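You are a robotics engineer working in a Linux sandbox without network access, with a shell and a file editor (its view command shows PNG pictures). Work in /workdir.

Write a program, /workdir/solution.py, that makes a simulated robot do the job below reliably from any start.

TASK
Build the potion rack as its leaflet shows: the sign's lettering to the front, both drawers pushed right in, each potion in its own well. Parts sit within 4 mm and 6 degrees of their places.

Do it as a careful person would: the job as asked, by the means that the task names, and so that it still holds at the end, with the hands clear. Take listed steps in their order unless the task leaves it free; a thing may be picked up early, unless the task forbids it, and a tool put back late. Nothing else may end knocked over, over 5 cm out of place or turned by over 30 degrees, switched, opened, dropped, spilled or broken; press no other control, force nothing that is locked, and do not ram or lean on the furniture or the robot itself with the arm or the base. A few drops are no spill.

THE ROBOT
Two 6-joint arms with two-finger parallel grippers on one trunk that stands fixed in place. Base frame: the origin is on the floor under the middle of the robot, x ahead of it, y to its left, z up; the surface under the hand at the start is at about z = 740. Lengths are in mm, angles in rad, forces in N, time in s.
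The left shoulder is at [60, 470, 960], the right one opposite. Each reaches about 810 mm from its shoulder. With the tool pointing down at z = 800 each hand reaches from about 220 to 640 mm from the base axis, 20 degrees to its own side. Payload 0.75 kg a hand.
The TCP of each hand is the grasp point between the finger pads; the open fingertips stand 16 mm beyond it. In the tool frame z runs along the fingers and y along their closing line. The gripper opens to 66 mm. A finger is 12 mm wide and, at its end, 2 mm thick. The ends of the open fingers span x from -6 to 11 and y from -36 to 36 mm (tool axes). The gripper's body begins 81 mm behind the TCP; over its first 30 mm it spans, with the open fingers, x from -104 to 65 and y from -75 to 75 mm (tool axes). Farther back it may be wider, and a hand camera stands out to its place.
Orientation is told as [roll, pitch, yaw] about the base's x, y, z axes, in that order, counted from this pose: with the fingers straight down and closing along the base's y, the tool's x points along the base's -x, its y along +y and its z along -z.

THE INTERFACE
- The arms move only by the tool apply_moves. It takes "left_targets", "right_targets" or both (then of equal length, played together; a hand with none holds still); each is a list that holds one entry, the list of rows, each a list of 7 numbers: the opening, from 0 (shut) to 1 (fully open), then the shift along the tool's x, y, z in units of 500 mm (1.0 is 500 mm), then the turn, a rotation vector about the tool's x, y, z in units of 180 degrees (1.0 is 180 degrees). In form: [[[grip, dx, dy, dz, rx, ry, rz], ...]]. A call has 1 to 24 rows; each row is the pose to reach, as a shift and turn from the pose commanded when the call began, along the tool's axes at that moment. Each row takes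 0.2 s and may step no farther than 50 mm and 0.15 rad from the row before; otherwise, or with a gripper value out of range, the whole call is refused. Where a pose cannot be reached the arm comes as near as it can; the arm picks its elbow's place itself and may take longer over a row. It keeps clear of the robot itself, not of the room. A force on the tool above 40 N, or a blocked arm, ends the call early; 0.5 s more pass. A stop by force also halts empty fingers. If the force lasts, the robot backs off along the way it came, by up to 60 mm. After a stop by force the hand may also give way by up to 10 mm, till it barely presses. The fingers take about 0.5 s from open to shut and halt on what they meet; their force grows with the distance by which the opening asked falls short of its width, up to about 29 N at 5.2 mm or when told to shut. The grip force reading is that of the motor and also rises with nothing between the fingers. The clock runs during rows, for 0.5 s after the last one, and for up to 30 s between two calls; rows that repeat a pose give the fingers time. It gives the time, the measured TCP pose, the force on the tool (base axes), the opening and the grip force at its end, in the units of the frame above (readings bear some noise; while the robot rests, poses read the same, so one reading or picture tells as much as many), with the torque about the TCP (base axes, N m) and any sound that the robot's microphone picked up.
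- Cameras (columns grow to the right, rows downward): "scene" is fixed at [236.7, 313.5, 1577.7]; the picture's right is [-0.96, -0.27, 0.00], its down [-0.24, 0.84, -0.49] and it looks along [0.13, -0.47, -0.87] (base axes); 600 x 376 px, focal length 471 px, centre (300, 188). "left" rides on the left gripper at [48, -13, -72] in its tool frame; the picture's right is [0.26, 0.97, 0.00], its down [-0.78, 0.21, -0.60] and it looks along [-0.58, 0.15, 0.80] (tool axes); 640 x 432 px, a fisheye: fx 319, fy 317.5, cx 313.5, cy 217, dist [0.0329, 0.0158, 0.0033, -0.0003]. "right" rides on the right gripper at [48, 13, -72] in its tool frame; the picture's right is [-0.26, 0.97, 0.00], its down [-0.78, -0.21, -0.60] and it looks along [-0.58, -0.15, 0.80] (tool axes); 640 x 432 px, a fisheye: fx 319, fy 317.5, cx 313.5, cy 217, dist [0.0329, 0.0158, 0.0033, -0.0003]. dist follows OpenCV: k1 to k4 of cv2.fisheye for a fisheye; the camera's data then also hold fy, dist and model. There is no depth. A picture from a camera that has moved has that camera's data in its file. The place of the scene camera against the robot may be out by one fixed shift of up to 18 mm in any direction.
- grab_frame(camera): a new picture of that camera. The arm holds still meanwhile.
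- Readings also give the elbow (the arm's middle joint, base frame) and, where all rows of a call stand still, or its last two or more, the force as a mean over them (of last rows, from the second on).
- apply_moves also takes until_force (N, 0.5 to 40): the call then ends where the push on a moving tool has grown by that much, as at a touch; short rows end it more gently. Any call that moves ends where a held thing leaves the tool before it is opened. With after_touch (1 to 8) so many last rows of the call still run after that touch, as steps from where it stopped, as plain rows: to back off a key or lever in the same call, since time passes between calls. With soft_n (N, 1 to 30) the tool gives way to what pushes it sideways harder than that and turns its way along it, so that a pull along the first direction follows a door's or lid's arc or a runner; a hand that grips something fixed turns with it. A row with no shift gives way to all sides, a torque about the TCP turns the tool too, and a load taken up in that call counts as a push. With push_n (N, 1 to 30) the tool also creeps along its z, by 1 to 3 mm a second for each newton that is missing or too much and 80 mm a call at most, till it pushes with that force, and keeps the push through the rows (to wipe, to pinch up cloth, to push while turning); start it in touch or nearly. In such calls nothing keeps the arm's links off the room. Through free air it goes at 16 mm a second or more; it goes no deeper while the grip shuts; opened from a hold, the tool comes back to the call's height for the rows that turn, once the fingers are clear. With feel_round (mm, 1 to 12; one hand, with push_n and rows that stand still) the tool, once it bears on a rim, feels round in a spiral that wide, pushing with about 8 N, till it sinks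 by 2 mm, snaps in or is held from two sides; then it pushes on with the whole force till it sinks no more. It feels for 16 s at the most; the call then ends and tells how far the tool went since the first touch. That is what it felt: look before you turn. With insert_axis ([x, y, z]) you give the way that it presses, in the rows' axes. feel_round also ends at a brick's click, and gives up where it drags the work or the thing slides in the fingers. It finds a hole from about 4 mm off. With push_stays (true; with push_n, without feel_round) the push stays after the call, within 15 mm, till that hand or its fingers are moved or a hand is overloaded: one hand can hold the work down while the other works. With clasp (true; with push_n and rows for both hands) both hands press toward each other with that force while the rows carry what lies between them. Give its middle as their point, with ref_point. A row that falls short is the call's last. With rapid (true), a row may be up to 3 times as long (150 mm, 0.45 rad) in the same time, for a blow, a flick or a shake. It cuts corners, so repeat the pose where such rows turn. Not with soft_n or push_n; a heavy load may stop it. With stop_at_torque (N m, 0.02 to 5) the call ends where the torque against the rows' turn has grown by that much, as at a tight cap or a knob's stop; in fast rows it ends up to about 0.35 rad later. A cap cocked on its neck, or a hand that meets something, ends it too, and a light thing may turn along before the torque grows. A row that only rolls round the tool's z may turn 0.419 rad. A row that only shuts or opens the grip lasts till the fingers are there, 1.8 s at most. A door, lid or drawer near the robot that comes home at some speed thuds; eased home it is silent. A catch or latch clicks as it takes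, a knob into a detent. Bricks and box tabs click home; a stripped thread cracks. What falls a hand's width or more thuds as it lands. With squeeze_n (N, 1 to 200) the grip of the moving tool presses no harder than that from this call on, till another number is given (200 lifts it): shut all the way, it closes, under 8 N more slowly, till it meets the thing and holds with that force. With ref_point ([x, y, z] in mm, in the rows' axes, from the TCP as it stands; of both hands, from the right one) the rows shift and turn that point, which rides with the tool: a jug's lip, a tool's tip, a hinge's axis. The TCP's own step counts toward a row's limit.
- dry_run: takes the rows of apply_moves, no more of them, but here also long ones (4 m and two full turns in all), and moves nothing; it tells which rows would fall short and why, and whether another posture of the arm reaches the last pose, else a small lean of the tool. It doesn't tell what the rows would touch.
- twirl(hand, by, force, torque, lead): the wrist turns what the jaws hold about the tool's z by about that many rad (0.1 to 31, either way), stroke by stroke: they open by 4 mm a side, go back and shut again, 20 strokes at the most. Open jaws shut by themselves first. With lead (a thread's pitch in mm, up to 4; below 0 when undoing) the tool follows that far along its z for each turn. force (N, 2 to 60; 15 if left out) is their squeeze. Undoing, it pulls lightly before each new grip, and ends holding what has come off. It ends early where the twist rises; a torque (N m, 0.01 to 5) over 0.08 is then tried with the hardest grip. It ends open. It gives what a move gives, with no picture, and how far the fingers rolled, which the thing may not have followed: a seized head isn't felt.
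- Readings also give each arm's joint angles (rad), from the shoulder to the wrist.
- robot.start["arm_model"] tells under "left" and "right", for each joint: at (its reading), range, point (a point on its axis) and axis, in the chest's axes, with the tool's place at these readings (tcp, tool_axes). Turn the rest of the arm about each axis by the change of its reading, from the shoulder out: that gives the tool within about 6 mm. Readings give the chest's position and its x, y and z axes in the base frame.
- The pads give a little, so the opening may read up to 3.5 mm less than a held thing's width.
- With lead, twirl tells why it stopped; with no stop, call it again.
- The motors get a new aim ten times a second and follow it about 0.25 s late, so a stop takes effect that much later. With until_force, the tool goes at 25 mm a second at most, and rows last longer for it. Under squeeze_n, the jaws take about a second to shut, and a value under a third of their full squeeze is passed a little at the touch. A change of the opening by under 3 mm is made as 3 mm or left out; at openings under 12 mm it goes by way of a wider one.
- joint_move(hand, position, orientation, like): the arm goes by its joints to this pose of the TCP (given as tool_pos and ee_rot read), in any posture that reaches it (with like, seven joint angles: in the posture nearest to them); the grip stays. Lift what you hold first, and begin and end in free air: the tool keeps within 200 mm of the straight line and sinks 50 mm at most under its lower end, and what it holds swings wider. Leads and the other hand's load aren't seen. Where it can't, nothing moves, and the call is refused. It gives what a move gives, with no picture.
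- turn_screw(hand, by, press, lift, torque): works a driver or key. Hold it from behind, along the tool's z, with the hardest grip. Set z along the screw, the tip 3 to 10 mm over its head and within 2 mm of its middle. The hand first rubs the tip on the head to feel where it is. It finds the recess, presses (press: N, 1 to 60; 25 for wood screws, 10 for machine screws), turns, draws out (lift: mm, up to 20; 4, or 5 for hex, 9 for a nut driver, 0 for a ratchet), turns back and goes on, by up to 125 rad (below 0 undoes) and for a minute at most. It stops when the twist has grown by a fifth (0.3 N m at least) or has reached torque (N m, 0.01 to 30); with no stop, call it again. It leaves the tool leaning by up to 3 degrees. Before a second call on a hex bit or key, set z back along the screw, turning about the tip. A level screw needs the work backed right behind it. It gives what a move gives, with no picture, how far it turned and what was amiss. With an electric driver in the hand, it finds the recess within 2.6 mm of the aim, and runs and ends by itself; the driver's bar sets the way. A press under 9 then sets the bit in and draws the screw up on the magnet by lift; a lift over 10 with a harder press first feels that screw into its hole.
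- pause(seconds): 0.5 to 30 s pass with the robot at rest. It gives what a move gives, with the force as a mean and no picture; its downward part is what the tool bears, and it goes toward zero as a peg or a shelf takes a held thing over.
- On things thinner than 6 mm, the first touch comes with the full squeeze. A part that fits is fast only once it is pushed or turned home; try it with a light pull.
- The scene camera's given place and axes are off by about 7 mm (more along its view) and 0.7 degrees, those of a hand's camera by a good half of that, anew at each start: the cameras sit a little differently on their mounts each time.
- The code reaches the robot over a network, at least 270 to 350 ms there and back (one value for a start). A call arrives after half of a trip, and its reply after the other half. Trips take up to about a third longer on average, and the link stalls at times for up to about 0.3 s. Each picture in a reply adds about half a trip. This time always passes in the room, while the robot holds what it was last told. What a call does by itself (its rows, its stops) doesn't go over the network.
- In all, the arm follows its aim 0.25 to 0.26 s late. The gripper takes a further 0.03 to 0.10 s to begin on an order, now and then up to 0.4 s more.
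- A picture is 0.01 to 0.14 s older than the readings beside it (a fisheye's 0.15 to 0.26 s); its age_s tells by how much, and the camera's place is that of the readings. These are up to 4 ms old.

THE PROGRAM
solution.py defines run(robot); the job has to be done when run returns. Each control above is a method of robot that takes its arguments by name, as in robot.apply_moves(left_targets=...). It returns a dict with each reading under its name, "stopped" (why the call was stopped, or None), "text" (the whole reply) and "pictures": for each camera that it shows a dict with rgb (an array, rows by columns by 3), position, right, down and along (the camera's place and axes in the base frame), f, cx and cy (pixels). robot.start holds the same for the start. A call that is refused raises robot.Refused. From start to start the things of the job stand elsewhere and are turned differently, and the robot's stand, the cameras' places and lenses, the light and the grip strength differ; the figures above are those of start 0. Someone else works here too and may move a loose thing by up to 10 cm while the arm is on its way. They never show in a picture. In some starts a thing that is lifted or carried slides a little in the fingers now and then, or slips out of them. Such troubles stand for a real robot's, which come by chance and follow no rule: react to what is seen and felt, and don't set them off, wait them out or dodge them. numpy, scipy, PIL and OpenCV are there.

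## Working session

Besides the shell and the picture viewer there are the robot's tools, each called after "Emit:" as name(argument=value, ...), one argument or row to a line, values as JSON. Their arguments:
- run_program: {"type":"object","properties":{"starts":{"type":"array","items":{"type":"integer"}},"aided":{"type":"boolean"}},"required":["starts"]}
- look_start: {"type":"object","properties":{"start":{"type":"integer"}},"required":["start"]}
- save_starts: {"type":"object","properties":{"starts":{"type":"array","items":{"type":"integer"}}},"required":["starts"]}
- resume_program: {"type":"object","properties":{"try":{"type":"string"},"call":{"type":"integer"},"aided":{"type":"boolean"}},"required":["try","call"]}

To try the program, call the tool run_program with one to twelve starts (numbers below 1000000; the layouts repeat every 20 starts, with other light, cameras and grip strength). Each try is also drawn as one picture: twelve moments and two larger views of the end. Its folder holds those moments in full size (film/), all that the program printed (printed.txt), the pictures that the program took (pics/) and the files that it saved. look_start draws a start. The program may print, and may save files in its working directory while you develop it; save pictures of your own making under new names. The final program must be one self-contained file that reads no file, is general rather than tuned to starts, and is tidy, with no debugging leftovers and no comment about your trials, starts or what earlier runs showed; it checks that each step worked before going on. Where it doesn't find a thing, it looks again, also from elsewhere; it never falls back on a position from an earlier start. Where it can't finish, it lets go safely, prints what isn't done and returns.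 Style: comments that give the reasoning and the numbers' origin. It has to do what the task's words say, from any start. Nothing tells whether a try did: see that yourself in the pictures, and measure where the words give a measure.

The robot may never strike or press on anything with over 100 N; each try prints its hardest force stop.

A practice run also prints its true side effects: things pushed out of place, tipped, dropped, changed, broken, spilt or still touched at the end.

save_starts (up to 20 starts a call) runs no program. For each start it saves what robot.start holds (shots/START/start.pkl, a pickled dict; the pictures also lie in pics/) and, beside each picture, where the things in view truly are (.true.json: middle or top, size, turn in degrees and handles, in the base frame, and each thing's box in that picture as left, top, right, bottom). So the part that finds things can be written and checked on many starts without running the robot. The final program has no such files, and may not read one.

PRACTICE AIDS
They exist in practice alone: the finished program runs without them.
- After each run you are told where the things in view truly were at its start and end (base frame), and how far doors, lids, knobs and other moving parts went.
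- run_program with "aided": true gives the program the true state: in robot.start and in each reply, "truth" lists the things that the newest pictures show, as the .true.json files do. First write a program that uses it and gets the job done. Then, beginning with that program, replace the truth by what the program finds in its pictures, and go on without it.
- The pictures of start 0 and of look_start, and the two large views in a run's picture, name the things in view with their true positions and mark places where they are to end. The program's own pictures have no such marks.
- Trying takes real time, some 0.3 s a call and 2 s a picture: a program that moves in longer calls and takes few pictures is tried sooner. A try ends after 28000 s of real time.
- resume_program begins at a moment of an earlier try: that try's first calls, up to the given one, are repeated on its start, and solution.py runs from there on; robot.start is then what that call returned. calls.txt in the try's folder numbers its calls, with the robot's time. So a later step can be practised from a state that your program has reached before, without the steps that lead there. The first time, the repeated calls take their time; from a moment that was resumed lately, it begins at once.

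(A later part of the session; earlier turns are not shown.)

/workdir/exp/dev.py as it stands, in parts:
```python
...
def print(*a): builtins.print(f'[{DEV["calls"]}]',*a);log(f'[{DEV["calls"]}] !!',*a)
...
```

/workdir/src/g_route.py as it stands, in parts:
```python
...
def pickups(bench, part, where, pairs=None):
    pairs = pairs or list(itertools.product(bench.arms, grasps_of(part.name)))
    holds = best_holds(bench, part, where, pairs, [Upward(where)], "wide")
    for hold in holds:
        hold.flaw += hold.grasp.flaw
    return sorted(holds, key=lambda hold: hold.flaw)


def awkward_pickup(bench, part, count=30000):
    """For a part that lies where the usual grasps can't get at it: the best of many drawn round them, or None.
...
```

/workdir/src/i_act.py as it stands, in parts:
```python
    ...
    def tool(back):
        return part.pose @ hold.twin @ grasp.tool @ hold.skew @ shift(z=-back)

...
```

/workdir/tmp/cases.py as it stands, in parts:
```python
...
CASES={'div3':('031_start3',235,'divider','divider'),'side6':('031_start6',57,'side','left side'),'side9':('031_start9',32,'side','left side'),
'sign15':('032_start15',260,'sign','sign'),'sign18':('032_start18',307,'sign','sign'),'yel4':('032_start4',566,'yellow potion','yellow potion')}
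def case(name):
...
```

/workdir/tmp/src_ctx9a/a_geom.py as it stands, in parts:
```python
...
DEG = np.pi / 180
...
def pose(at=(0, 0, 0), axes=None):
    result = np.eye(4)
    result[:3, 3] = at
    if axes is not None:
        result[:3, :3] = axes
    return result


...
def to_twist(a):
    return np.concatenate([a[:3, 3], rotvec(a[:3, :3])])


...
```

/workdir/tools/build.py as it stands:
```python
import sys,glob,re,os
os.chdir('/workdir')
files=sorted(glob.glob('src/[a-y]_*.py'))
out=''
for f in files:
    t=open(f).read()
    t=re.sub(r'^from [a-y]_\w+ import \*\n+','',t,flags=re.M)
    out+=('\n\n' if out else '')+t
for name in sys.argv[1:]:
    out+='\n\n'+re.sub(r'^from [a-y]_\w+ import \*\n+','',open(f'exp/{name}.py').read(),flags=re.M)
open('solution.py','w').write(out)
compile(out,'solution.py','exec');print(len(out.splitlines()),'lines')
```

```bash
cd /workdir && cat src/j_find.py src/k_seat.py
```

```text
from i_act import *

# ----------------------------------------------------------------------------
# Finding things that may be anywhere
# ----------------------------------------------------------------------------

# The turns that put a part on each of its six sides. One that has fallen among others may rest on any of them.
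RESTS = [np.eye(4), turn(EX, 90), turn(EX, -90), turn(EY, 90), turn(EY, -90), turn(EY, 180)]
BEARINGS = unit(RANDOM.normal(size=(400, 3)))


@functools.lru_cache(None)
def skin_of(name):
    """Points spread evenly over a shape, their normals and materials, and the area that each shows to each bearing."""
    shape, found = SHAPES[name], []
    for eye in shape.middle + 2000 * BEARINGS[:100]:
        rays = unit(shape.middle + RANDOM.uniform(-1, 1, (80, 3)) * shape.radius - eye)
        depth, solid, normal = shape.cast(eye, rays)
        found.append(np.column_stack([eye + rays * np.minimum(depth, 1e6)[:, None], normal, shape.materials[solid]])[depth < np.inf])
    found = RANDOM.permutation(np.vstack(found))[:200]
    points, normals = found[:, :3], found[:, 3:6]
    free = np.array([shape.cast(point + 0.1 * normal, BEARINGS)[0] == np.inf for point, normal in zip(points, normals)])
    area = np.maximum(normals @ BEARINGS.T, 0) * free
    return points, normals, found[:, 6].astype(int), (area / (area.mean(1, keepdims=True) + 0.03)).T


def within(area, points):
    return ((points > area[0]) & (points < area[1])).all(-1)


def density(tone, mean, deviation):
    """A normal density over the tones, bar a constant. Whole faces vary less than their rims, hence the 0.7."""
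    return np.exp(-0.5 * (((tone - mean) / (0.7 * deviation)) ** 2).sum(-1)) / (0.7 * deviation).prod(-1)


class Clues:
    """What the colours of one picture, at half its size, tell about things that aren't known yet.

    A pixel speaks for a material as far as its colour is likelier for that than for what else could be
    there: the known thing at that pixel, or whatever is common in the picture.
    """

    def __init__(self, view, known):
        self.view, coarse = view, view.rgb[::2, ::2]
        self.width, self.pixels = coarse.shape[1], 2.0 * np.indices(coarse.shape[:2])[::-1].reshape(2, -1).T
        self.rays, self.tone = view.rays(self.pixels), tones(coarse).reshape(-1, 3) - view.cast
        self.densities = np.array([[density(self.tone, mean, deviation * slack) for mean, deviation in zip(means, TONE_SPREAD)]
                                   for means, slack in zip(TONES, TONE_SLACK)], np.float32)
        cell = TONE_SPREAD[0] / 2
        bins = tuple(((self.tone - self.tone.min(0)) / cell).astype(int).T)
        counts = np.zeros(np.max(bins, 1) + 1)
        np.add.at(counts, bins, 1)
        self.common = (gaussian_filter(counts, 1)[bins] / len(self.tone) + 1e-5) * (2 * np.pi) ** 1.5 / cell.prod()
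        self.otherwise, self.depth = self.common.copy(), np.full(len(self.tone), np.inf)
        self.explain(known)

    def explain(self, bodies):
        depth, _, material, upward, _ = self.view.render(bodies, self.pixels)
        nearer = depth < self.depth
        self.depth[nearer] = depth[nearer]
        self.otherwise[nearer] = (self.common + density(self.tone, *expected_tones(material, upward)))[nearer] / 2

    def promising_rays(self, name, area, count):
        eye, rays = self.view.camera.pose[:3, 3], self.rays
        ground = eye + rays * (BOARD_LEVEL - eye[2]) / np.minimum(rays[:, 2:], -0.01)
        odds = self.densities[np.unique(SHAPES[name].materials)].max((0, 1)) / self.otherwise
        promise = np.log(np.maximum(odds, 1)) ** 3 * (self.view.shows(self.pixels) & within(area, ground[:, :2])) + 1e-12
        return rays[RANDOM.choice(len(promise), count, p=promise / promise.sum())]

    def rate(self, name, axes, origins):
        """The evidence that the thing would account for in each pose, weighted by its share of the picture."""
        points, normals, materials, areas = skin_of(name)
        eye = self.view.camera.pose
        sight = points @ (eye[:3, :3].T @ axes).transpose(0, 2, 1) + apply(inv(eye), origins)[:, None]
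        distance, pixels = np.linalg.norm(sight, axis=2), self.view.project(sight)
        shown = self.view.shows(pixels)
        index = (pixels * shown[..., None] / 2 + 0.5).astype(int) @ (1, self.width)
        shown &= distance < self.depth[index] + 10
        bearing = (((eye[:3, 3] - origins)[:, None] @ axes)[:, 0] - SHAPES[name].middle) @ BEARINGS.T
        odds = self.densities[materials, (axes[:, 2] @ normals.T < 0.7).astype(int), index] / self.otherwise[index]
        return (areas[bearing.argmax(1)] * shown * np.log(0.05 + odds) / distance).sum(1)


class Search:
    """Finds parts in a few pictures: their colours suggest poses, and their edges decide among them.

    A guess is a row of: resting face, x and y of the middle, yaw, two angles of lean, and a height over the surface.
    """

    def __init__(self, views, board, things):
        self.views, self.things = views, [board, *things]
        self.ground = Body("ground", board.pose, SHAPES["ground"])
        self.clues = [Clues(view, [self.ground, *self.things]) for view in views]
        # The heights of the broad surfaces on which a part could have come to rest, on a 5 mm grid.
        grid = np.stack([*np.mgrid[0:800:5, -700:700:5], np.full((160, 280), BOARD_LEVEL - 9)], -1).reshape(-1, 3)
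        eye, heights = np.array([400, 0, 1e4]), grid[:, 2]
        for body in self.things:
            reach = body.shape.cast(apply(inv(body.pose), eye), unit(grid - eye) @ body.pose[:3, :3])[0]
            heights = np.maximum(heights, eye[2] + reach * unit(grid - eye)[:, 2])
        self.levels = cv2.dilate(cv2.erode(heights.reshape(160, 280), np.ones((7, 7))), np.ones((9, 9)))

    def _poses(self, shape, rests, guesses):
        axes = Rotation.from_euler("zxy", guesses[:, 3:6]).as_matrix() @ rests[guesses[:, 0].astype(int)]
        cells = np.clip((guesses[:, 1:3] + (0, 700)) / 5 + 0.5, 0, (159, 279)).astype(int)
        lowest = (axes[:, 2] @ (shape.corners - shape.middle).T).min(1)
        heights = self.levels[cells[:, 0], cells[:, 1]] + np.abs(guesses[:, 6]) - lowest
        return axes, np.column_stack([guesses[:, 1:3], heights]) - axes @ shape.middle

    def _first_guesses(self, name, area, rests, lean, clues, count=1000):
        """Each one puts some point of the thing on some promising pixel."""
        rays, eye = clues.promising_rays(name, area, count), clues.view.camera.pose[:3, 3]
        guesses = np.column_stack([RANDOM.integers(len(rests), size=count), np.zeros((count, 2)),
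                                   RANDOM.uniform(-np.pi, np.pi, count), RANDOM.normal(0, (DEG, DEG, 0.6), (count, 3)) * lean])
        points = RANDOM.choice(skin_of(name)[0], count)[..., None]
        for _ in range(3):
            axes, origins = self._poses(SHAPES[name], rests, guesses)
            at = origins + (axes @ points)[..., 0]
            guesses[:, 1:3] += (eye + rays * (at[:, 2:] - eye[2]) / np.minimum(rays[:, 2:], -0.2) - at)[:, :2]
        return guesses

    def suggestions(self, name, area, rests, lean):
        """Breeds poses that cover the pixels which speak for the thing. Gives the best few that differ."""
        shape, rests = SHAPES[name], np.array(rests)[:, :3, :3]
        guesses = np.vstack([self._first_guesses(name, area, rests, lean, clues) for clues in self.clues for _ in rests])
        for scale in 1, 0.7, 0.5, 0.3, 0.2, 0.1, 0:
            axes, origins = self._poses(shape, rests, guesses)
            values = np.concatenate([sum(clues.rate(name, axes[k:k + 500], origins[k:k + 500]) for clues in self.clues)
                                     for k in range(0, len(guesses), 500)])
            values[~within(area, guesses[:, 1:3])] = -np.inf
            order = np.argsort(-values)
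            niches = np.round(guesses[order, :4] / (1, 15 + shape.radius / 2, 15 + shape.radius / 2, 0.8))
            best = order[np.sort(np.unique(niches, axis=0, return_index=True)[1])[:int(15 + 45 * scale)]]
            strides = 0, shape.radius / 6, shape.radius / 6, 0.25, lean * DEG / 2, lean * DEG / 2, lean / 3
            steps = RANDOM.normal(0, strides, (25, len(best), 7)) * scale
            guesses = (guesses[best] + steps * (np.arange(25) > 0)[:, None, None]).reshape(-1, 7)
        kept = []
        for where in (pose(origins[k], axes[k]) for k in best if values[k] > 0):
            if not any(alike(name, where, other) for other in kept) and not self._clashes(shape, where):
                kept.append(where)
        return [(where, min(lean / 2, 6)) for where in kept[:8]]

    def _clashes(self, shape, where):
        """Whether it cuts into a known thing or coincides with one. The plinth's slots are only drawn on it."""
        return any(gap(shape, where, body.shape, body.pose) < (-15 if body.name == "plinth" else -3.5)
                   or np.linalg.norm(apply(where, shape.middle) - apply(body.pose, body.shape.middle)) < 6
                   for body in [self.ground, *self.things])

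    def find(self, part, poses):
        """Puts the part at the best of these poses, once fitted, if the pictures bear it out. Each comes with its lean."""
        found, last = [], part.pose
        for where, lean in poses:
            level = inv(where) @ shift(*apply(where, part.shape.middle))
            part.put(where, None, spread((5, 5, 0.7 + lean / 2), (0.7 + lean, 0.7 + lean, 9), level))
            fit = Fit(self.views, [*self.things, part], [part]).run()
            count, share = fit.support(part)
            # A right pose has three quarters of its edge points or more, a wrong one seldom half.
            if count >= 25 and share > 0.65 and not self._clashes(part.shape, part.pose):
                found.append((count * (share - 0.55), part.pose, fit.doubt_of(part)))
            fit.restore(fit.priors)
        part.local = last
        if found:
            _, where, doubt = max(found, key=lambda one: one[0])
            part.lay(where, 1, 1)
            part.doubt = part.doubt + doubt
            self.things.append(part)
            for clues in self.clues:
                clues.explain([part])
        return bool(found)


def alike(name, a, b):
    middle = SHAPES[name].middle
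    turned = min(apart(a @ twin, b)[1] for twin in symmetries_of(name))
    return np.linalg.norm(apply(a, middle) - apply(b, middle)) < 8 and turned < 15


def guess_plinth(view):
    """The plinth is redder than the board round it, in any light. Slides its outline over a plan view in 5 mm cells."""
    cells = np.stack([*np.mgrid[200:800:5, -450:450:5], np.full((120, 180), BOARD_LEVEL + PLINTH_TOP)], -1)
    pixels = view.pixels(cells)
    tone, shown = tones(view.sample(pixels) ** (1 / GAMMA)), view.shows(pixels)
    # Neither the black fingers nor the white leaflet have a say.
    shown &= tone[..., 0] > np.percentile(tone[shown][:, 0], 75) - 0.7
    shown &= tone[..., 1] > np.median(tone[shown][:, 1]) - 0.1
    redness = tone[..., 1] - tone[..., 2]
    redness = np.clip(redness - np.median(redness[shown]), -0.15, 0.3) * shown
    guesses = []
    for yaw in range(-45, 46, 3):
        around = np.stack([*np.mgrid[-170:171:5, -170:171:5], np.zeros((69, 69))], -1) @ rot(EZ * yaw * DEG)
        outside = (np.abs(around) - SHAPES["plinth"].high)[..., :2].max(-1) - 0.1
        (inner, n), (outer, m) = ([cv2.filter2D(np.float32(image), -1, np.float32(zone), borderType=cv2.BORDER_CONSTANT)
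                                   for image in (redness, shown)] for zone in (outside < 0, (outside > 0) & (outside < 30)))
        score = (inner / (n + 1) - outer / (m + 1)) * np.sqrt(np.abs(n * m) / (n + m + 1))
        guesses.append((score.max(), shift(*cells.reshape(-1, 3)[score.argmax(), :2], BOARD_LEVEL) @ turn(EZ, yaw)))
    return max(guesses, key=lambda guess: guess[0])[1]


def see_plinth(arm, view):
    """The plinth's pose by this hand's readings, which may be tilted by their error; None if it isn't in view."""
    guess, doubt = guess_plinth(view), spread((6, 6, 14), (4, 4, 3))
    for stray in np.zeros(6), *RANDOM.multivariate_normal(np.zeros(6), doubt, 5):
        plinth = Body("plinth", guess @ from_twist(stray), SHAPES["plinth"], doubt=doubt)
        board = Body("board", np.eye(4), SHAPES["board"], plinth)
        count, share = Fit([view], [plinth, board, *arm.bodies], [plinth, board]).run(balance=True).support(plinth)
        if count > 60 and share > 0.85:
            return plinth.pose
    return None
from j_find import *

# ----------------------------------------------------------------------------
# Feeling a part into its place
# ----------------------------------------------------------------------------


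class Seating:
    """One attempt along one way. command is the displacement that the arm is told, which a touch keeps it from."""

    PUSH = 2.5  # N: enough to stay in touch, too little to twist a part in the fingers
    DRAG = 4.0  # N: above the friction of that push, well under the 10 N that shift the board

    def __init__(self, bench, arm, place, way):
        self.bench, self.arm, self.part, self.place, self.way = bench, arm, arm.held, place, way
        self.command = way.entry.copy()

    def tool(self, displacement):
        return self.place.pose @ self.way.displaced(displacement) @ inv(self.part.local)

    @property
    def displacement(self):
        return self.way.displacement(inv(self.place.pose) @ self.part.pose)

    def depth(self, displacement):
        return (displacement - self.way.entry)[:3] @ self.way.inward

    def lean(self, command, push=PUSH, rows=2):
        commands = np.linspace(self.command, command, rows + 1)[1:]
        self.arm.play([self.arm.error.joints_for(self.tool(step)) for step in commands], force=push and push * self.way.inward)
        self.command = command

    def land(self):
        for mm in 20, 6:
            self.arm.move(self.tool(self.way.before(mm)), 10)
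            sight(self.bench, self.arm, self.part)
            if has_slid(self.arm):
                raise Mishap(f"the {self.part.name} has slid in the fingers")
        self.arm.settle(self.tool(self.way.before(5)), 0.9, 0.4, 3)
        self.arm.play(self.arm.line(self.tool(self.way.entry), 2))
        self.lean(self.way.entry)

    def sweep(self, direction, goal, deep_enough):
        """Drags the part until it is there, has dropped in or is blocked, and then eases off to a light lean."""
        inward, most = self.way.inward, 2 + self.DRAG * self.arm.give(direction)
        while True:
            now = self.displacement
            lead = (self.command - now)[:3] @ direction
            step = inward * max(self.depth(now) - self.depth(self.command), 0)
            if self.depth(now) > deep_enough or now[:3] @ direction > goal or lead > most:
                self.command = self.command + np.concatenate([step - direction * max(lead - most / 3, 0), np.zeros(3)])
                return
            self.lean(self.command + np.concatenate([step + direction * np.clip(most / 4, 1, 2), np.zeros(3)]))

    def swing_in(self, depth):
        """With the pivot hanging this deep, draws the part to the end of its slot and straightens it there."""
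        way = self.way
        self.command = self.displacement
        self.command[2] = way.entry[2] - depth
        while (self.command - self.displacement)[:3] @ way.swing < 2.5 and self.displacement[:3] @ way.swing < 3:
            self.lean(self.command + np.concatenate([1.5 * way.swing, np.zeros(3)]), None)
        self.lean(np.concatenate([self.command[:3], way.end[3:]]), None, rows=8)

    def sink(self, push, rocking=np.zeros(6)):
        """Follows the part in. The command is never more than 4 mm ahead, or the part would turn in the fingers."""
        way = self.way
        while True:
            before = self.depth(self.displacement)
            rest = max(self.depth(way.end) - before - 4, 0)
            self.lean(way.end + rocking - np.concatenate([way.inward * rest, np.zeros(3)]), push)
            if rest == 0 or self.depth(self.displacement) < before + 1:
                return

    def press_home(self):
        """Straightens the part while it still leans on the walls, then pushes, and rocks it if it binds."""
        way = self.way
        self.lean(np.concatenate([self.command[:3], way.end[3:]]), rows=5)
        self.sink(self.PUSH)
        # Along the view, the pictures can be out by 3 mm. So a part that won't budge is given ever more, up to
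        # where it is still safe to let go; a view from the side then tells whether it sits.
        for push, near_enough in (3, 1.5), (5, 2.5), (8, 3.5), (None, 4.5):
            sight(self.bench, self.arm, self.part)
            left = way.end - self.displacement
            if left[:3] @ way.inward < near_enough and np.abs(left[3:5]).max() < 4:
                return True
            if not push or self.depth(self.displacement) < 2 or apart(self.arm.grasp.tool, inv(self.part.local))[1] > 10:
                return False
            for across in np.delete(np.eye(3), np.abs(way.inward).argmax(), axis=0):
                for sign in 1, -1, 0:
                    self.sink(push, sign * np.concatenate([2 * across, 1.5 * across]))

    def back_out(self):
        now, self.arm.trim[:] = self.displacement, 0
        self.arm.move(self.tool(now - np.concatenate([self.way.inward * (self.depth(now) + 18), np.zeros(3)])), 6)

    def run(self):
        self.land()
        # The arm's give makes the first touch read 2 mm deep. More than that means that the part is held higher than seen.
        excess = np.clip(self.depth(self.displacement) - 2, 0, 3)
        for direction, goal, deep_enough in self.way.sweeps:
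            self.sweep(direction, goal, deep_enough + excess)
        self.lean(self.command)
        sight(self.bench, self.arm, self.part)
        if self.depth(self.displacement) > 3:
            if self.way.swing is not None:
                self.swing_in(5.5 + excess / 2)
            if self.press_home():
                self.lean(self.displacement, 1)
                return True
        self.back_out()
        return False


def seat(bench, part, hold, place):
    """Fits the held part in and lets go. The retries take turns among the ways that need the same posture."""
    arm = hold.arm
    part.relabel(inv(hold.twin))
    arm.grasp = Grasp(hold.twin @ hold.grasp.tool, hold.grasp.width, hold.grasp.flaw, hold.grasp.seating_flaw)
    ways = [hold.way] + [way for way in place.ways if way is not hold.way and np.linalg.norm((way.entry - hold.way.entry)[3:]) < 7]
    travel(bench, arm, Seating(bench, arm, place, hold.way).tool(hold.way.before(20)))
    for way in itertools.islice(itertools.cycle(ways), 4):
        if Seating(bench, arm, place, way).run():
            let_go(arm)
            # Its place guides it sideways. How deep it has gone and how it leans is for the picture to tell.
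            guide = np.where(np.abs(way.inward), 2, place.play[:3] / 2 + 0.2)
            part.put(place.pose @ shift(*way.end[:3]), None, spread(guide, (1.5, 1.5, 0.5 if way.inward[2] else 1.5)))
            sight(bench, arm, part)
            return
    part.failures[arm, hold.grasp] += 1
    raise Mishap(f"the {place.title} didn't go in")


def push_drawer(bench, drawer, place):
    """Pushes a drawer that stands in its bay right in, with the shut fingertips on its knob."""
    knob, options, obstacles = apply(place.pose, (-42.5, 0, 18)), [], bench.obstacles(drawer)
    way_left = max((inv(drawer.pose) @ place.pose)[0, 3], 0)
    for arm, tilt, yaw, flip in itertools.product(bench.arms, (20, 32, 45), (-40, -20, 0, 20, 40), (0, 180)):
        tool = shift(*knob) @ turn(EZ, yaw) @ turn(EY, -tilt) @ pose(axes=FINGERS_DOWN) @ turn(EZ, flip)
        corner = np.array([4.4 + 5 * np.sign(tool[0, 0]), 0, 16])  # the one of the fingertips' corners that leads
        tools = np.array([shift(-back) @ tool @ shift(*-corner) for back in (-2, way_left / 2, way_left + 12)])
        flaw = posture_flaw(arm, tools).max() + abs(yaw) / 50 + apart(arm.hand.pose, tool)[0] / 200
        if flaw < np.inf:
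            options.append((flaw + crowding(arm, 0, tools, obstacles) + crowding(arm, PEEP, tools[2:], obstacles), arm, tools))
    flaw, arm, tools = min(options, key=lambda option: option[0], default=(np.inf, None, None))
    if flaw == np.inf:
        raise Mishap(f"no hand can reach the {place.title}'s knob")
    park(bench, bench.other(arm))
    arm.opening = PEEP
    travel(bench, arm, tools[2])
    sight(bench, arm, drawer)
    arm.grip(0)
    arm.settle(drawer.pose @ shift(-7) @ inv(place.pose) @ tools[0])
    postures = arm.line(tools[0], 3)
    arm.play(postures)
    arm.play(postures[-1:] * 2, force=3 * place.pose[:3, 0])
    drawer.lay(place.pose, 3, 1)
    arm.move(shift(-30) @ tools[0], 10)
    arm.grip(PEEP)
    sight(bench, arm, drawer)
```

```bash
cd /workdir && cat src/l_stock.py src/m_job.py; cat exp/dev.py exp/drop.py exp/drop2.py; cat tmp/cases.py
```

```text
from k_seat import *

# ----------------------------------------------------------------------------
# Taking stock: at the start, and after every mishap
# ----------------------------------------------------------------------------

# Points in the plinth's frame and the directions from which to look at them. The first two show the two
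# groups of parts, and with the rest the views take in the whole board and the bench beside it.
ROUND = (((0, 200, 30), (0.5, 0, -1)), ((-10, -220, 0), (0.5, 0, -1)), ((-100, -60, 0), (0, 0, -1)),
         ((-10, -220, 0), (0.2, 0.6, -1)), ((60, -120, 0), (0.2, 0.3, -1)), ((-80, -360, 0), (0, 0, -1)),
         ((-100, 100, 0), (0, 0, -1)), ((0, 200, 30), (0.3, -0.6, -1)), ((60, 120, 0), (0.2, -0.3, -1)),
         ((-40, 360, 0), (0, 0, -1)), ((-100, -500, 0), (0, 0, -1)), ((-100, 500, 0), (0, 0, -1)))


def go_to_see(bench, arms, target, direction, distance=320):
    """Brings the best placed of these hands to a view of the target. Gives that arm, or None if none can."""
    arms = [arm for arm in arms if not arm.held] or arms
    options = [(*viewpoint(bench, arm, target, direction, distance), arm) for arm in arms]
    _, tool, arm = min(options, key=lambda option: option[0])
    if tool is None:
        return None
    park(bench, bench.other(arm))
    arm.opening = 0 if arm.held else OPENING
    travel(bench, arm, tool)
    return arm


def find_rack(bench):
    """Anchors the frame on the plinth and tells each arm where it stands against it. Gives the two views."""
    views = []
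    for arm in bench.arms[::-1]:
        picture, elsewhere = bench.robot.start["pictures"][arm.name], [(0, 0), (-60, -120), (-60, 120), (60, -200), (60, 200)]
        bench.calibrate_camera(arm, picture)
        seen = None if arm.aim_is_exact else see_plinth(arm, bench.view(arm, picture))  # once it has moved, that picture is stale
        while seen is None:
            if not elsewhere:
                raise Stuck(f"the {arm.name} hand's camera doesn't find the plinth")
            if go_to_see(bench, [arm], apply(bench.plinth.pose, (*elsewhere.pop(0), 0)), (0.4, 0, -1), 360):
                picture = bench.picture(arm)
                seen = see_plinth(arm, bench.view(arm, picture))
        if not views:
            bench.plinth.local = shift(*seen[:2, 3], BOARD_LEVEL) @ turn(EZ, np.arctan2(seen[1, 0], seen[0, 0]) / DEG)
        arm.error.unanchor(bench.plinth.pose[:3, 3])
        arm.error.learn(arm.q, bench.plinth.pose @ inv(seen) @ arm.hand.pose, spread(3, 0.5))
        views.append(bench.look(arm, picture=picture))
    return views


def seek(bench, search, part, tumbled, reach):
    """Tries the part's last pose and the rails, and then the bench within reach (mm) of where it was."""
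    area = bench.plinth.pose[:2, 3] + np.array([(-230, -600), (230, 600)])
    likely = [(bench.board.pose @ shift(x, y) @ turn(EZ, yaw + half), 1)
              for name, x, y, yaw, _ in RAILS for half in (0, 180) if name == part.name]
    if part.drift is not None:
        middle = apply(part.pose, part.shape.middle)[:2]
        area = np.clip(middle + [[-reach], [reach]], *area)
        likely = [(part.pose, 4)] + [(where, lean) for where, lean in likely if within(area, where[:2, 3])]
    elif search.find(part, likely):
        return True
    # A fallen part may lie flat, across a rail or another part, or lean on the rack.
    for rests, lean in [(RESTS[:1], 0)] + [(RESTS, 0), (RESTS, 10), (RESTS, 25)] * tumbled:
        likely += search.suggestions(part.name, area, rests, lean)
    return search.find(part, likely)


def search_in(bench, views):
    return Search(views, bench.board, [body for body in bench.things[1:] if body.parent is None])


def look_closer(bench, part, views):
    """From afar a part can look much the same upside down. So it is sought once more, in close views from two sides."""
    middle = apply(part.pose, part.shape.middle)
    bench.lose(part)
    for side in 1, -1:
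        arm = go_to_see(bench, bench.arms, middle, (0.5, 0.9 * side, -1), 210)
        views = views + ([bench.look(arm)] if arm else [])
    if not seek(bench, search_in(bench, views[-4:]), part, True, 35):
        raise Mishap(f"a closer look doesn't bear out the {part.name}")
    bench.regain(part)


def find_missing(bench, views=()):
    """Looks from ever more places until all parts are known: round where a part was, then all over the bench."""
    views, first_time, sought = list(views), not bench.parts, list(bench.missing)
    sights = [(apply(part.pose, part.shape.middle), direction) for part in bench.missing[:1] if not first_time
              for direction in ((0.3, 0, -1), (0.4, 0.6, -1), (0.4, -0.6, -1))]
    sights += [(apply(bench.plinth.pose, target), direction) for target, direction in ROUND]
    for count, (target, direction) in enumerate(sights, 1):
        arm = go_to_see(bench, bench.arms, target, direction)
        views = views[-4:] + ([bench.look(arm)] if arm else [])
        if arm and count >= 2:
            search = search_in(bench, views)
            for part in list(bench.missing):
                if seek(bench, search, part, not first_time or count > 4, 170 if count <= 3 else 1000):
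                    bench.regain(part)
            if not bench.missing:
                for part in sought * (not first_time):
                    look_closer(bench, part, views)
                return
    raise Mishap("can't find the " + " and the ".join(part.name for part in bench.missing))


def get_clear(bench, arm):
    """Draws a hand that is close to things away from them."""
    if room_at(bench, arm, arm.q) < 10:
        arm.trim[:] = 0
        arm.play(np.linspace(arm.q, way_out(bench, arm, arm.q), 6)[1:])


def find_in_hand(bench, arm):
    """Finds a part that has swung round in the fingers, for which it takes the other hand's view from the side."""
    part, other = arm.held, bench.other(arm)
    if arm.hand.pose[2, 3] < BOARD_LEVEL + 170:  # its far end may still rest on something
        arm.play(np.linspace(arm.q, raised(arm, arm.q, 90), 10)[1:])
    bench.parts.remove(part)
    views = [bench.look(arm)]
    bench.parts.append(part)
    middle, across = apply(arm.hand.pose, PINCH), arm.hand.pose[:3, 1]
    outward = unit(middle - other.kinematics.shoulder)
    options = [viewpoint(bench, other, middle, outward + side * across, distance) for side in (1, -1) for distance in (240, 320, 420)]
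    _, tool = min(options, key=lambda option: option[0])
    if tool is not None:
        other.opening = OPENING
        travel(bench, other, tool)
        bench.parts.remove(part)
        views.append(bench.look(other))
        bench.parts.append(part)
    pinch, before = arm.grasp.tool @ shift(*PINCH), part.local
    part.local = inv(arm.grasp.tool)
    count, share = refit(part, views, bench.bodies, spread((3, 1, 3), (2, 6, 2), pinch), spread((5, 0, 5), (0, 35, 0), pinch), 60)
    park(bench, other)
    part.doubtful &= count < 20 or share < 0.6
    part.attach(arm.hand, inv(before if count < 20 or share < 0.6 else part.local), PINCH)
    if part.doubtful:
        raise Mishap(f"can't make out how the {part.name} sits in the fingers")


def regain_bearings(bench):
    """The board has been pushed, or a hand isn't where it seems. Each arm finds the rack again from above."""
    for arm in bench.arms:
        if go_to_see(bench, [arm], bench.plinth.pose[:3, 3], (0.6, 0, -1), 380):
            arm.error.unanchor(bench.plinth.pose[:3, 3])
            bench.look(arm)


def take_stock(bench):
    """Finds out what the hands still hold, gets them clear, and finds again whatever isn't where it was."""
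    for arm in bench.arms:
        part = arm.held
        if part:
            arm.grip(0)
            if not arm.grasp.fits(arm.width):
                print(f"the {part.name} has slipped out")
                arm.held, part.doubtful = None, True
                for other in bench.parts:
                    if other.parent is None and not other.place:
                        other.lay(other.pose, 2, 2)  # it may have been hit
                part.lay(shift(z=BOARD_LEVEL - apply(part.pose, part.shape.corners)[:, 2].min()) @ part.pose, 5, 5)
        get_clear(bench, arm)
    if bench.astray:
        regain_bearings(bench)
    for arm in bench.arms:
        if part := arm.held:
            bench.look(arm, part)
            if part.support[1] < 0.62:  # seen edge on, a plate that has swung round still matches half of its edges
                find_in_hand(bench, arm)
            has_slid(arm)
    for part in [part for part in bench.parts if part.doubtful and part.parent is None]:
        bench.lose(part)
    if bench.missing:
        find_missing(bench)
from l_stock import *

# ----------------------------------------------------------------------------
# The job
# ----------------------------------------------------------------------------


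def departure(part, place):
    """How far a part's middle is from its place (mm) and by how much it is turned (degrees).

    What the rack itself rules out is the pictures' error and doesn't count: no part sinks below its place,
    and a drawer in its bay can only be too far out.
    """
    relative = inv(place.plinth.pose @ place.local) @ part.pose
    off = apply(relative, part.shape.middle) - part.shape.middle
    off[2] -= np.clip(off[2], -3, 0)
    turned = min(apart(twin, relative)[1] for twin in symmetries_of(part.name))
    if part.kind == "potion":
        turned = np.arccos(min(relative[2, 2], 1)) / DEG
    if in_bay(part, place):
        return max(-off[0], 0), 0.0
    return np.linalg.norm(off), turned


def sits(part, place):
    """Well inside the task's 4 mm and 6 degrees, which leaves room for the pictures' error."""
    return not part.doubtful and max(np.divide(departure(part, place), (2.8, 4.5))) < 1


def in_bay(part, place):
    off = to_twist(inv(place.pose) @ part.pose)
    return part.kind == "drawer" and (np.abs(off + (25, 0, 0, 0, 0, 0)) < (31, 6, 5, 0.12, 0.12, 0.2)).all()


def measure(bench, part, views):
    """Measures a part in the rack without taking for granted that it sits: a wedged one looks much the same."""
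    middle = shift(*part.shape.middle)
    count, share = refit(part, views, bench.things, spread(2, 2, middle), spread(2.5, 5, middle), 7)
    # In plain view, a plate has over nine tenths of its edge points, and the other parts have seven tenths.
    part.doubtful = count >= 20 and share < (0.8 if count >= 70 and part.kind not in STANDS_ALONE else 0.45)
    part.lay(part.pose, 1, 1)


def look_at_rack(bench, arms, target, side):
    """A view from the front and from one side, as a list that is empty if no hand gets there."""
    arm = go_to_see(bench, arms, target, (1, 0.6 * side, -1), 240)
    return [bench.look(arm)] if arm else []


def sits_from_two_sides(bench, part, place):
    views, arm = [bench.last_view], min(bench.arms, key=lambda arm: apart(arm.hand.pose, place.pose)[0])
    views += look_at_rack(bench, [arm], apply(part.pose, part.shape.middle), arm.kinematics.hand_sign)
    measure(bench, part, views)
    return sits(part, place)


def settle_in(part, place):
    """From now on the part counts as built in."""
    part.relabel(min(symmetries_of(part.name), key=lambda twin: apart(part.pose @ twin, place.pose)[1]))
    place.part, part.place = part, place
    part.keep_to_place()


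def in_the_way(bench, part, place):
    """The other loose parts that lie in a place or in the way into it."""
    passing = [place.pose @ step for step in (*place.ways[0].steps, np.eye(4))]
    return [other for other in bench.parts if other is not part and not other.place
            and min(gap(part.shape, where, other.shape, other.pose) for where in passing) < 3]


def shift_aside(bench, parts):
    """Lays one of these parts down elsewhere, to clear a place or to come at it anew."""
    for arm in bench.arms:
        if arm.held:
            return lay_aside(bench, arm)
    for part in parts:
        for hold in pickups(bench, part, part.pose)[:1]:
            pick_up(bench, part, hold)
            return lay_aside(bench, hold.arm)
    raise Stuck(f"no hand can get at the {parts[0].name}")


def advance(bench, places):
    """Takes the next step toward filling one of these open places."""
    held = [arm.held for arm in bench.arms if arm.held]
    pairs = [(part, place) for place in places for part in held or bench.parts if part.name == place.name and not part.place]
    for part, place in pairs * (not held):
        if max(np.divide(departure(part, place), (8, 12))) < 1 and sits_from_two_sides(bench, part, place):
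            return settle_in(part, place)
        if part.doubtful:
            raise Mishap(f"the {part.name} doesn't look right")
        if in_bay(part, place):
            return push_drawer(bench, part, place)
    blockers = {pair: in_the_way(bench, *pair) for pair in pairs}
    options = [(route, *pair) for pair in pairs if not blockers[pair] and (route := plan_route(bench, *pair))]
    if not options:
        return shift_aside(bench, sum(blockers.values(), []) + [part for part, _ in pairs])
    # A part that has been taken before comes first, as it may lie awkwardly. Otherwise the easiest does.
    route, part, place = min(options, key=lambda option: (option[1].origin is None, option[0].flaw))
    arm = route.first.arm
    if not held:
        pick_up(bench, part, route.first)
        if has_slid(arm):
            return
    if route.seat:
        seat(bench, part, route.seat, place)
    elif route.taker:
        hand_over(bench, part, arm, route.taker, route.meeting)
    else:
        put_down(bench, arm, route.spot)


def inspect(bench, steps):
    """Measures what has been built afresh, from two sides. Gives the places whose parts don't sit.

    They count as open again, unless later steps have been built round them.
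    """
    middle, faulty = apply(bench.plinth.pose, (-10, 0, 80)), []
    views = look_at_rack(bench, bench.arms, middle, 1) + look_at_rack(bench, bench.arms, middle, -1)
    built = [[place for place in step if place.part] for step in steps]
    for k, place in ((k, place) for k, step in enumerate(built) for place in step):
        part, before = place.part, place.part.pose
        measure(bench, part, views)
        if not sits(part, place):
            faulty.append(place)
            if part.kind in ("sign", "drawer", "potion") or not any(built[k + 1:]):
                part.leave_place()
                continue
            part.local, part.doubtful = before, False
        part.keep_to_place()
    return faulty


def build(bench, steps):
    """Works through the leaflet's steps. After a mishap it takes stock and goes on from what it finds."""
    turns = collections.Counter()
    find_missing(bench, find_rack(bench))
    while True:
        places = tuple(next(filter(None, ([place for place in step if not place.part] for step in steps)), []))
        # A part takes up to five turns of this loop when all goes well. If it takes many more, the fault may lie in the rack.
        turns[places] += 1
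        if turns[places] > (35 if places else 5):
            raise Stuck("too many tries")
        try:
            take_stock(bench)
            if places and turns[places] % 9:
                advance(bench, places)
            elif not (faulty := inspect(bench, steps)) and not places:
                return
            elif not places and all(place.part for place in faulty):
                raise Stuck("not seen to sit: " + ", ".join(place.title for place in faulty))
        except Mishap as mishap:
            print(mishap)


def withdraw(bench):
    """Sets down whatever is still held, if possible where it was taken from, and takes the hands away."""
    for arm in bench.arms:
        for action in (lambda: get_clear(bench, arm), lambda: arm.held and put_down(bench, arm, arm.held.origin),
                       lambda: arm.held and lower_to_touch(arm), lambda: park(bench, arm)):
            try:
                action()
            except Mishap as mishap:
                print(mishap)


def run(robot):
    bench = Bench(robot)
    steps = leaflet_steps(bench.plinth)
    try:
        build(bench, steps)
    except (Stuck, Mishap) as reason:
        print("giving up:", reason)
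    withdraw(bench)
    undone = [place.title for step in steps for place in step if not place.part]
    print("not in place: " + ", ".join(undone) if undone else "the rack is built")
import pickle, time, traceback, builtins, sys, os
np.set_printoptions(precision=1,suppress=True,linewidth=200)
LOG=open('log.txt','w')
def log(*a): builtins.print(*a,file=LOG,flush=True)
def print(*a): builtins.print(f'[{DEV["calls"]}]',*a);log(f'[{DEV["calls"]}] !!',*a)
def P(x,y,z,r=0,p=0,w=0): return shift(x,y,z)@turn(EZ,w)@turn(EY,p)@turn(EX,r)@pose(axes=FINGERS_DOWN)
def tw(T): t=to_twist(T);return np.r_[t[:3],t[3:]/DEG]
def overlay(view,edges,scale=1.5):
    im=cv2.resize(np.clip(view.rgb[...,::-1],0,255).astype('u1'),None,fx=scale,fy=scale,interpolation=cv2.INTER_CUBIC)
    if edges is not None and len(edges.owner):
        off=edges.offsets();pl,w,_=edges.match(off,0.8)
        for p,ww in zip(edges.pixels+off[:,None]*edges.across,w):
            cv2.circle(im,tuple(((p+.5)*scale*16-8).astype(int)),16,(255,255,0) if ww>0.45 else (255,0,255),-1,cv2.LINE_AA,4)
    return im[::-1,::-1].copy() if view.bend is not None else im
DEV=dict(n=0,calls=0,truth=None,fit=None,P=None,seen={})
KIND={'stepped side':'side','drawer divider':'divider','bottle tread':'tread','herb drawer':'drawer','potions sign':'sign'}
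def truthpose(t): return shift(t['centre'][0],t['centre'][1],t['foot_top_z'][0])@turn(EZ,t['yaw']+90)
def _truth(T):
    DEV['truth']=T
    for t in T:
        if t['name']=='potion rack plinth': DEV['P']=truthpose(t)
class Spy:
    def __init__(s,robot): s.robot=robot;s.start=robot.start;s.Refused=robot.Refused;_truth(robot.start.get('truth') or [])
    def __getattr__(s,name):
        def call(**k):
            try: r=getattr(s.robot,name)(**k)
            except s.Refused as e: print('REFUSED',name,e);raise
            DEV['calls']+=1;DEV['reply']=r
            if r.get('truth'): _truth(r['truth'])
            if 'out of reach' in r.get('text',''): log('   SHORT',[l for l in r['text'].split('\n') if 'out of reach' in l])
            if r.get('stopped'): log('   STOPPED',DEV['calls'],r['stopped'])
            for l in r.get('text','').split('\n'):
                if 'sound' in l.lower() or 'heard' in l.lower(): log('   SOUND',DEV['calls'],l)
            return r
        return call
def after(cls,name,fn):
    old=getattr(cls,name)
    def new(self,*a,**k):
        r=old(self,*a,**k);fn(self,r,*a,**k);return r
    setattr(cls,name,new)
def announce(name,fn):
    old=globals()[name]
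    def new(*a,**k):
        log(f'[{DEV["calls"]}] {name}',fn(*a,**k));return old(*a,**k)
    globals()[name]=new
def _note(self,r,reply):
    q=np.delete(reply[self.name+'_joint angles'],2)
    if np.abs(q-self.q).max()>0.05: print('POSTURE DIFFERS',q.tolist(),self.q.round(3).tolist())
after(Arm,'note',_note)
_keep=Bench.keep
def keep(self,arm,fit):
    DEV['fit']=fit
    for e in fit.edges: cv2.imwrite(f'fit{DEV["calls"]:04d}.jpg',overlay(e.view,e),[cv2.IMWRITE_JPEG_QUALITY,85])
    DEV['before']=arm.error.true_pose(arm.q);DEV['raw']={p:p.pose for p in self.parts};_keep(self,arm,fit)
Bench.keep=keep
def terr(b,part):
    T=[t for t in DEV['truth'] or [] if KIND.get(t['name'],t['name'])==part.name]
    if not T or DEV['P'] is None: return ''
    c=apply(DEV['P']@inv(b.plinth.pose)@part.pose,part.shape.middle);t=min(T,key=lambda t:np.linalg.norm(t['centre']-c));return f' err{c-t["centre"]}'
def _look(self,ok,arm,part=None,picture=None):
    f=DEV['fit'];S=lambda *p:'%d,%.2f'%f.support(*p)
    s=f'   look{DEV["calls"]} {arm.name[0]} marks={S(*self.landmarks)} hand{tw(inv(DEV["before"])@arm.hand.pose)}'
    if part:
        s+=f' {part.name}={S(part)}'
        if part.parent is arm.hand: s+=f' w={arm.width} slid{np.array(apart(arm.grasp.tool,inv(part.local)))}'
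        s+=f' at{tw(inv(self.plinth.pose)@part.pose)}'+terr(self,part)
    log(s,*[f'{p.name}:{S(p)}' for p in self.parts if p is not part and f.misses(p,0.5,15)],*['DOUBT:'+p.name for p in self.parts if p.doubtful])
after(Bench,'look',_look)
after(Seating,'lean',lambda self,r,*a,**k:log(f'      lean{DEV["calls"]} cmd{self.command} now{self.displacement} F{self.arm.force} depth {self.depth(self.displacement):.1f}'))
after(Seating,'run',lambda self,r:(log if r else print)('    seating',self.place.title,'->',r,self.displacement))
_sweep=Seating.sweep
def sweep(self,*a): log('    sweep',a,self.displacement);return _sweep(self,*a)
Seating.sweep=sweep
def desc(h,where=None):
    g=h.grasp;s=f"{h.arm.name[0].upper()} {h.flaw:.1f} p{g.pinch.round()}"
    if where is not None:
        T=where@h.twin@g.tool;s+=f" z{(T[:3,2]*10).round()} cam{(T[:3,0]*10).round()} str{h.arm.kinematics.stretch(T):.0f}"
    return s.replace('. ',' ').replace('.]',']').replace('  ',' ')
announce('pick_up',lambda b,p,h:f'{p.name} {desc(h,p.pose)}')
announce('seat',lambda b,p,h,pl:f'{pl.title} {desc(h,pl.pose)} pivot{h.way.pivot} entry{h.way.entry}')
announce('hand_over',lambda b,p,g,t,m:f'{p.name} {m[:3,3]} {desc(t,m)}')
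announce('put_down',lambda b,a,s:tw(s))
announce('push_drawer',lambda b,d,pl:pl.title)
announce('find_missing',lambda b,v=():[p.name for p in b.missing])
announce('settle_in',lambda p,pl:f'{pl.title} {tw(inv(pl.plinth.pose@pl.local)@p.pose)}')
announce('inspect',lambda b,pl:'')
announce('find_in_hand',lambda b,a:a.held.name)
_refit=refit
def refit(part,views,bodies,doubt,strays,count):
    t=time.time();a=part.pose;r=_refit(part,views,bodies,doubt,strays,count)
    if count>4: log(f'   refit {part.name} {len(views)} views %d,%.2f moved{tw(inv(a)@part.pose)}{terr(DEV["bench"],part)} {time.time()-t:.0f}s'%r)
    return r
after(Bench,'view',lambda self,r,*a,**k:DEV.update(bench=self))
_seek=seek
def seek(b,s,p,*a):
    t=time.time();r=_seek(b,s,p,*a);log(f'   seek {p.name} {a} {r} {tw(inv(b.plinth.pose)@p.pose) if r else ""}{terr(b,p) if r else ""} {time.time()-t:.0f}s');return r
seek.__name__='seek'
_sits=sits
def sits(p,pl):
    r=_sits(p,pl);o=tw(inv(pl.plinth.pose@pl.local)@p.pose)
    if np.abs(o[:3]).max()<15: log('   sits',pl.title,r,o)
    return r
after(Fit,'run',lambda self,r,**k:DEV.update(last=self))
class Pk(pickle.Pickler):
    def persistent_id(s,o):
        if isinstance(o,(Spy,View)): return ('robot',0)
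        if isinstance(o,Shape):
            for k,v in {**SHAPES,**FINGER_SHAPES}.items():
                if v is o: return ('shape',k)
    def reducer_override(s,o):
        if isinstance(o,type) and o.__module__==Bench.__module__ and o.__name__ in globals(): return eval,('__import__("builtins").CLASSES["%s"]'%o.__name__,)
        return NotImplemented
builtins.CLASSES=globals()
def checkpoint(b):
    with open(f'state{DEV["calls"]}.pkl','wb') as f: Pk(f).dump((b,DEV['calls'],DEV['P']))
def restore(robot,path):
    class Up(pickle.Unpickler):
        def persistent_load(s,p): return robot if p[0]=='robot' else {**SHAPES,**FINGER_SHAPES}[p[1]]
    b,DEV['calls'],DEV['P']=Up(open(path,'rb')).load()
    b.astray=getattr(b,'astray',False)
    steps=leaflet_steps(b.plinth);places={p.title:p for s in steps for p in s}
    for p in b.parts:
        if p.place: p.place=places[p.place.title];p.place.part=p
    return b,steps
_stock=take_stock
def take_stock(b):
    if DEV.get('ck')!=DEV['calls']: checkpoint(b);DEV['ck']=DEV['calls'];log('== checkpoint',DEV['calls'])
    return _stock(b)
RESUME=None
_run=run
def run(robot):
    global Bench,leaflet_steps,find_rack,find_missing
    t0=time.time();robot=Spy(robot)
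    try:
        if RESUME:
            b,steps=restore(robot,RESUME);fm=find_missing
            find_rack=lambda b:'skip';find_missing=lambda b,v=():None if v=='skip' else fm(b,v)
            HOOK(b,steps) if 'HOOK' in globals() else None
            try: build(b,steps)
            except (Stuck,Mishap) as e: print('giving up',e)
            withdraw(b)
        else: _run(robot)
    except Exception: print(traceback.format_exc()[-1500:])
    print('real %.0f s'%(time.time()-t0))
_blook=Bench.look
def blook(self,arm,part=None,picture=None):
    if part is not None and part.parent is arm.hand:
        picture=picture or self.picture(arm)
        with open(f'snap{DEV["calls"]}.pkl','wb') as f: Pk(f).dump((self,DEV['truth'],DEV['P']))
    return _blook(self,arm,part,picture)
Bench.look=blook
DROPS=collections.Counter({'side':2,'divider':1})
NSTEPS=2
_travel=travel
def travel(b,arm,tool):
    part=arm.held
    if 'rng' not in DEV: DEV['rng']=np.random.default_rng(int(abs(sum(b.robot.start['left_tool_pos'])*1000))+SEED)
    if part and DROPS[part.name]>0 and not getattr(part,'dropped',0):
        part.dropped=1;DROPS[part.name]-=1
        arm.resync();path=plan_path(b,arm,arm.error.joints_for(tool))
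        if path is not None:
            k=min(int(DEV['rng'].choice([4,5,6,7,8,9,12,16,22])),len(path));arm.trim[:]=0
            arm.play(path[:k]);print('DROP',part.name,'row',k,'of',len(path),'at',tw(inv(b.plinth.pose)@part.pose))
            arm.grip(min(arm.grasp.width+14,66));arm.aim_is_exact=arm.aim_is_exact
            raise Mishap('dropped')
    return _travel(b,arm,tool)
SEED=0
_find_rack=find_rack
def build(bench,steps):
    find_missing(bench,find_rack(bench))
    for step in steps[:NSTEPS]:
        turns=0
        while places:=[p for p in step if not p.part]:
            turns+=1
            try:
                if turns>12*len(step): raise Stuck('too many')
                take_stock(bench);advance(bench,places)
            except Mishap as e:
                print(e)
                if "can't find" in str(e): turns+=5
            except Stuck as e:
                print('SKIP',places[0].title,e);withdraw(bench);bench.missing.clear();break
    inspect(bench,steps)
DROPS=collections.Counter({'sign':1,'drawer':1,'red potion':1,'blue potion':1,'green potion':1,'yellow potion':1})
NSTEPS=9
from replay import *
CASES={'div3':('031_start3',235,'divider','divider'),'side6':('031_start6',57,'side','left side'),'side9':('031_start9',32,'side','left side'),
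'sign15':('032_start15',260,'sign','sign'),'sign18':('032_start18',307,'sign','sign'),'yel4':('032_start4',566,'yellow potion','yellow potion')}
def case(name):
    run,call,pn,title=CASES[name];run='runs/'+run
    cs=calls(run,'state','pkl');n=min([c for c in cs if c>=call] or [max(cs)])
    b=load(f'{run}/state{n}.pkl')[0]
    if name=='div3':
        a=b.arms[0];p=a.held;a.held=None;p.lay(b.plinth.pose@from_twist(np.r_[47.5,109,3.3,np.array([-66.5,-1.6,1.1])*DEG]),.5,.5)
    steps=leaflet_steps(b.plinth);places={p.title:p for s in steps for p in s}
    for p in b.parts:
        if p.place: p.place=places[p.place.title];p.place.part=p
    for a in b.arms:
        if a.held: print('note: holds',a.held.name)
    parts=[p for p in b.parts if p.name==pn and not p.place]
    return b,parts,places[title]
if __name__=='__main__':
  for name in CASES:
    b,parts,pl=case(name)
    for p in parts:
        print(name,p.name,'mid',apply(inv(b.plinth.pose)@p.pose,p.shape.middle),'abs',apply(p.pose,p.shape.middle),'axes',(inv(b.plinth.pose)@p.pose)[:3,:3].T.round(1).tolist())
        res=collections.Counter()
        for arm in b.arms:
            for g in grasps_of(p.name):
                for twin in symmetries_of(p.name):
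                    T=p.pose@twin@g.tool
                    if T[2,2]>0.1: continue
                    f=posture_flaw(arm,np.array([T@shift(z=-k) for k in (0,25,60)]+[shift(z=35)@T])).max()
                    sh=hand_shape(arm.kinematics.hand_sign,g.wide)
                    gs={o.name:min(gap(sh,T@shift(z=-k),o.shape,o.pose) for k in (0,25,60)) for o in b.obstacles(p)}
                    w=min(gs,key=gs.get)
                    res[arm.name[0],'reach' if f<np.inf else '-', 'clear' if gs[w]>1 else f'near {w}' if gs[w]>-3 else 'hit']+=1
        print('   ',dict(res))
```

```bash
cd /workdir && cat tools/replay.py && cat > tmp/awk.py <<'E'
from cases import *
import time
for name in CASES:
    b,parts,pl=case(name)
    for p in parts:
        t=time.time();u=pickups(b,p,p.pose);t1=time.time()
        h=awkward_pickup(b,p)
        print(name,p.name,'usual',len(u),'%.0fs'%(t1-t),'awk',None if h is None else (h.arm.name,round(h.flaw,1),h.grasp.pinch.round(),h.grasp.width,(to_twist(h.skew)[3:]/DEG).round(),(p.pose@h.twin@h.grasp.tool@h.skew)[:3,2].round(2)),'%.0fs'%(time.time()-t1),flush=True)
E
./py tools/build.py dev >/dev/null; cd tmp && cd .. && PYTHONPATH=tmp timeout 550 ./py tmp/awk.py
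```

```text
"""Offline access to a dev run: state(run, call) -> bench at the last checkpoint; pic(run, call) -> (arm name, picture)."""
from off import *
import builtins,re,sys
builtins.CLASSES=globals()
def calls(run,pre,ext): return sorted(int(re.search(pre+r'(\d+)',f).group(1)) for f in glob.glob(f'{run}/{pre}*.{ext}'))
def load(path,robot=None):
    class Up(pickle.Unpickler):
        def persistent_load(s,p): return robot if p[0]=='robot' else {**SHAPES,**FINGER_SHAPES}[p[1]]
    return Up(open(path,'rb')).load()
def state(run,call):
    n=max(c for c in calls(run,'state','pkl') if c<=call)
    return load(f'{run}/state{n}.pkl')[0]
def pic(run,call):
    fs=sorted((f for f in glob.glob(run+'/pics/*.png') if '/000_' not in f),key=lambda f:int(f.split('/')[-1].split('_')[0]));k=[int(l.split()[0]) for l in open(run+'/calls.txt') if 'grab_frame' in l].index(call)
    p=json.load(open(fs[k][:-3]+'json'));p['rgb']=cv2.imread(fs[k])[...,::-1].copy()
    return ('left' if 'left' in os.path.basename(fs[k]) else 'right'),p
def draw(view,edges=None,scale=1.5,flip=True):
    im=cv2.resize(np.clip(view.rgb[...,::-1],0,255).astype('u1'),None,fx=scale,fy=scale,interpolation=cv2.INTER_CUBIC)
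    if edges is not None and len(edges.owner):
        off=edges.offsets();pl,w,_=edges.match(off,0.8)
        for p,ww in zip(edges.pixels+off[:,None]*edges.across,w):
            cv2.circle(im,tuple(((p+.5)*scale*16-8).astype(int)),16 if scale<2.5 else 28,(255,255,0) if ww>0.45 else (255,0,255),-1,cv2.LINE_AA,4)
    return im[::-1,::-1].copy() if flip else im
def grid(ims,cols,path):
    ims=list(ims);H=max(i.shape[0] for i in ims);W=max(i.shape[1] for i in ims)
    ims=[np.pad(i,((0,H-i.shape[0]),(0,W-i.shape[1]),(0,0))) for i in ims]
    while len(ims)%cols: ims.append(ims[0]*0)
    cv2.imwrite(path,np.vstack([np.hstack(ims[i:i+cols]) for i in range(0,len(ims),cols)]))Traceback (most recent call last):
  File "/workdir/tmp/awk.py", line 1, in <module>
    from cases import *
  File "/workdir/tmp/cases.py", line 1, in <module>
    from replay import *
  File "/workdir/tools/replay.py", line 2, in <module>
    from off import *
  File "/workdir/tools/off.py", line 4, in <module>
    exec(f'from {mod} import *')
    ~~~~^^^^^^^^^^^^^^^^^^^^^^^^
  File "<string>", line 1, in <module>
  File "/workdir/src/m_job.py", line 1, in <module>
    from l_stock import *
  File "/workdir/src/l_stock.py", line 1, in <module>
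    from k_seat import *
  File "/workdir/src/k_seat.py", line 1, in <module>
    from j_find import *
  File "/workdir/src/j_find.py", line 1, in <module>
    from i_act import *
  File "/workdir/src/i_act.py", line 1, in <module>
    from h_places import *
  File "/workdir/src/h_places.py", line 1, in <module>
    from g_route import *
  File "/workdir/src/g_route.py", line 1, in <module>
    from f_plan import *
  File "/workdir/src/f_plan.py", line 1, in <module>
    from e_bench import *
  File "/workdir/src/e_bench.py", line 1, in <module>
    from d_arm import *
  File "/workdir/src/d_arm.py", line 1, in <module>
    from c_vision import *
  File "/workdir/src/c_vision.py", line 1, in <module>
    from b_shapes import *
  File "/workdir/src/b_shapes.py", line 1, in <module>
    from a_geom import *
  File "/workdir/src/a_geom.py", line 5, in <module>
    import cv2
ModuleNotFoundError: No module named 'cv2'
```

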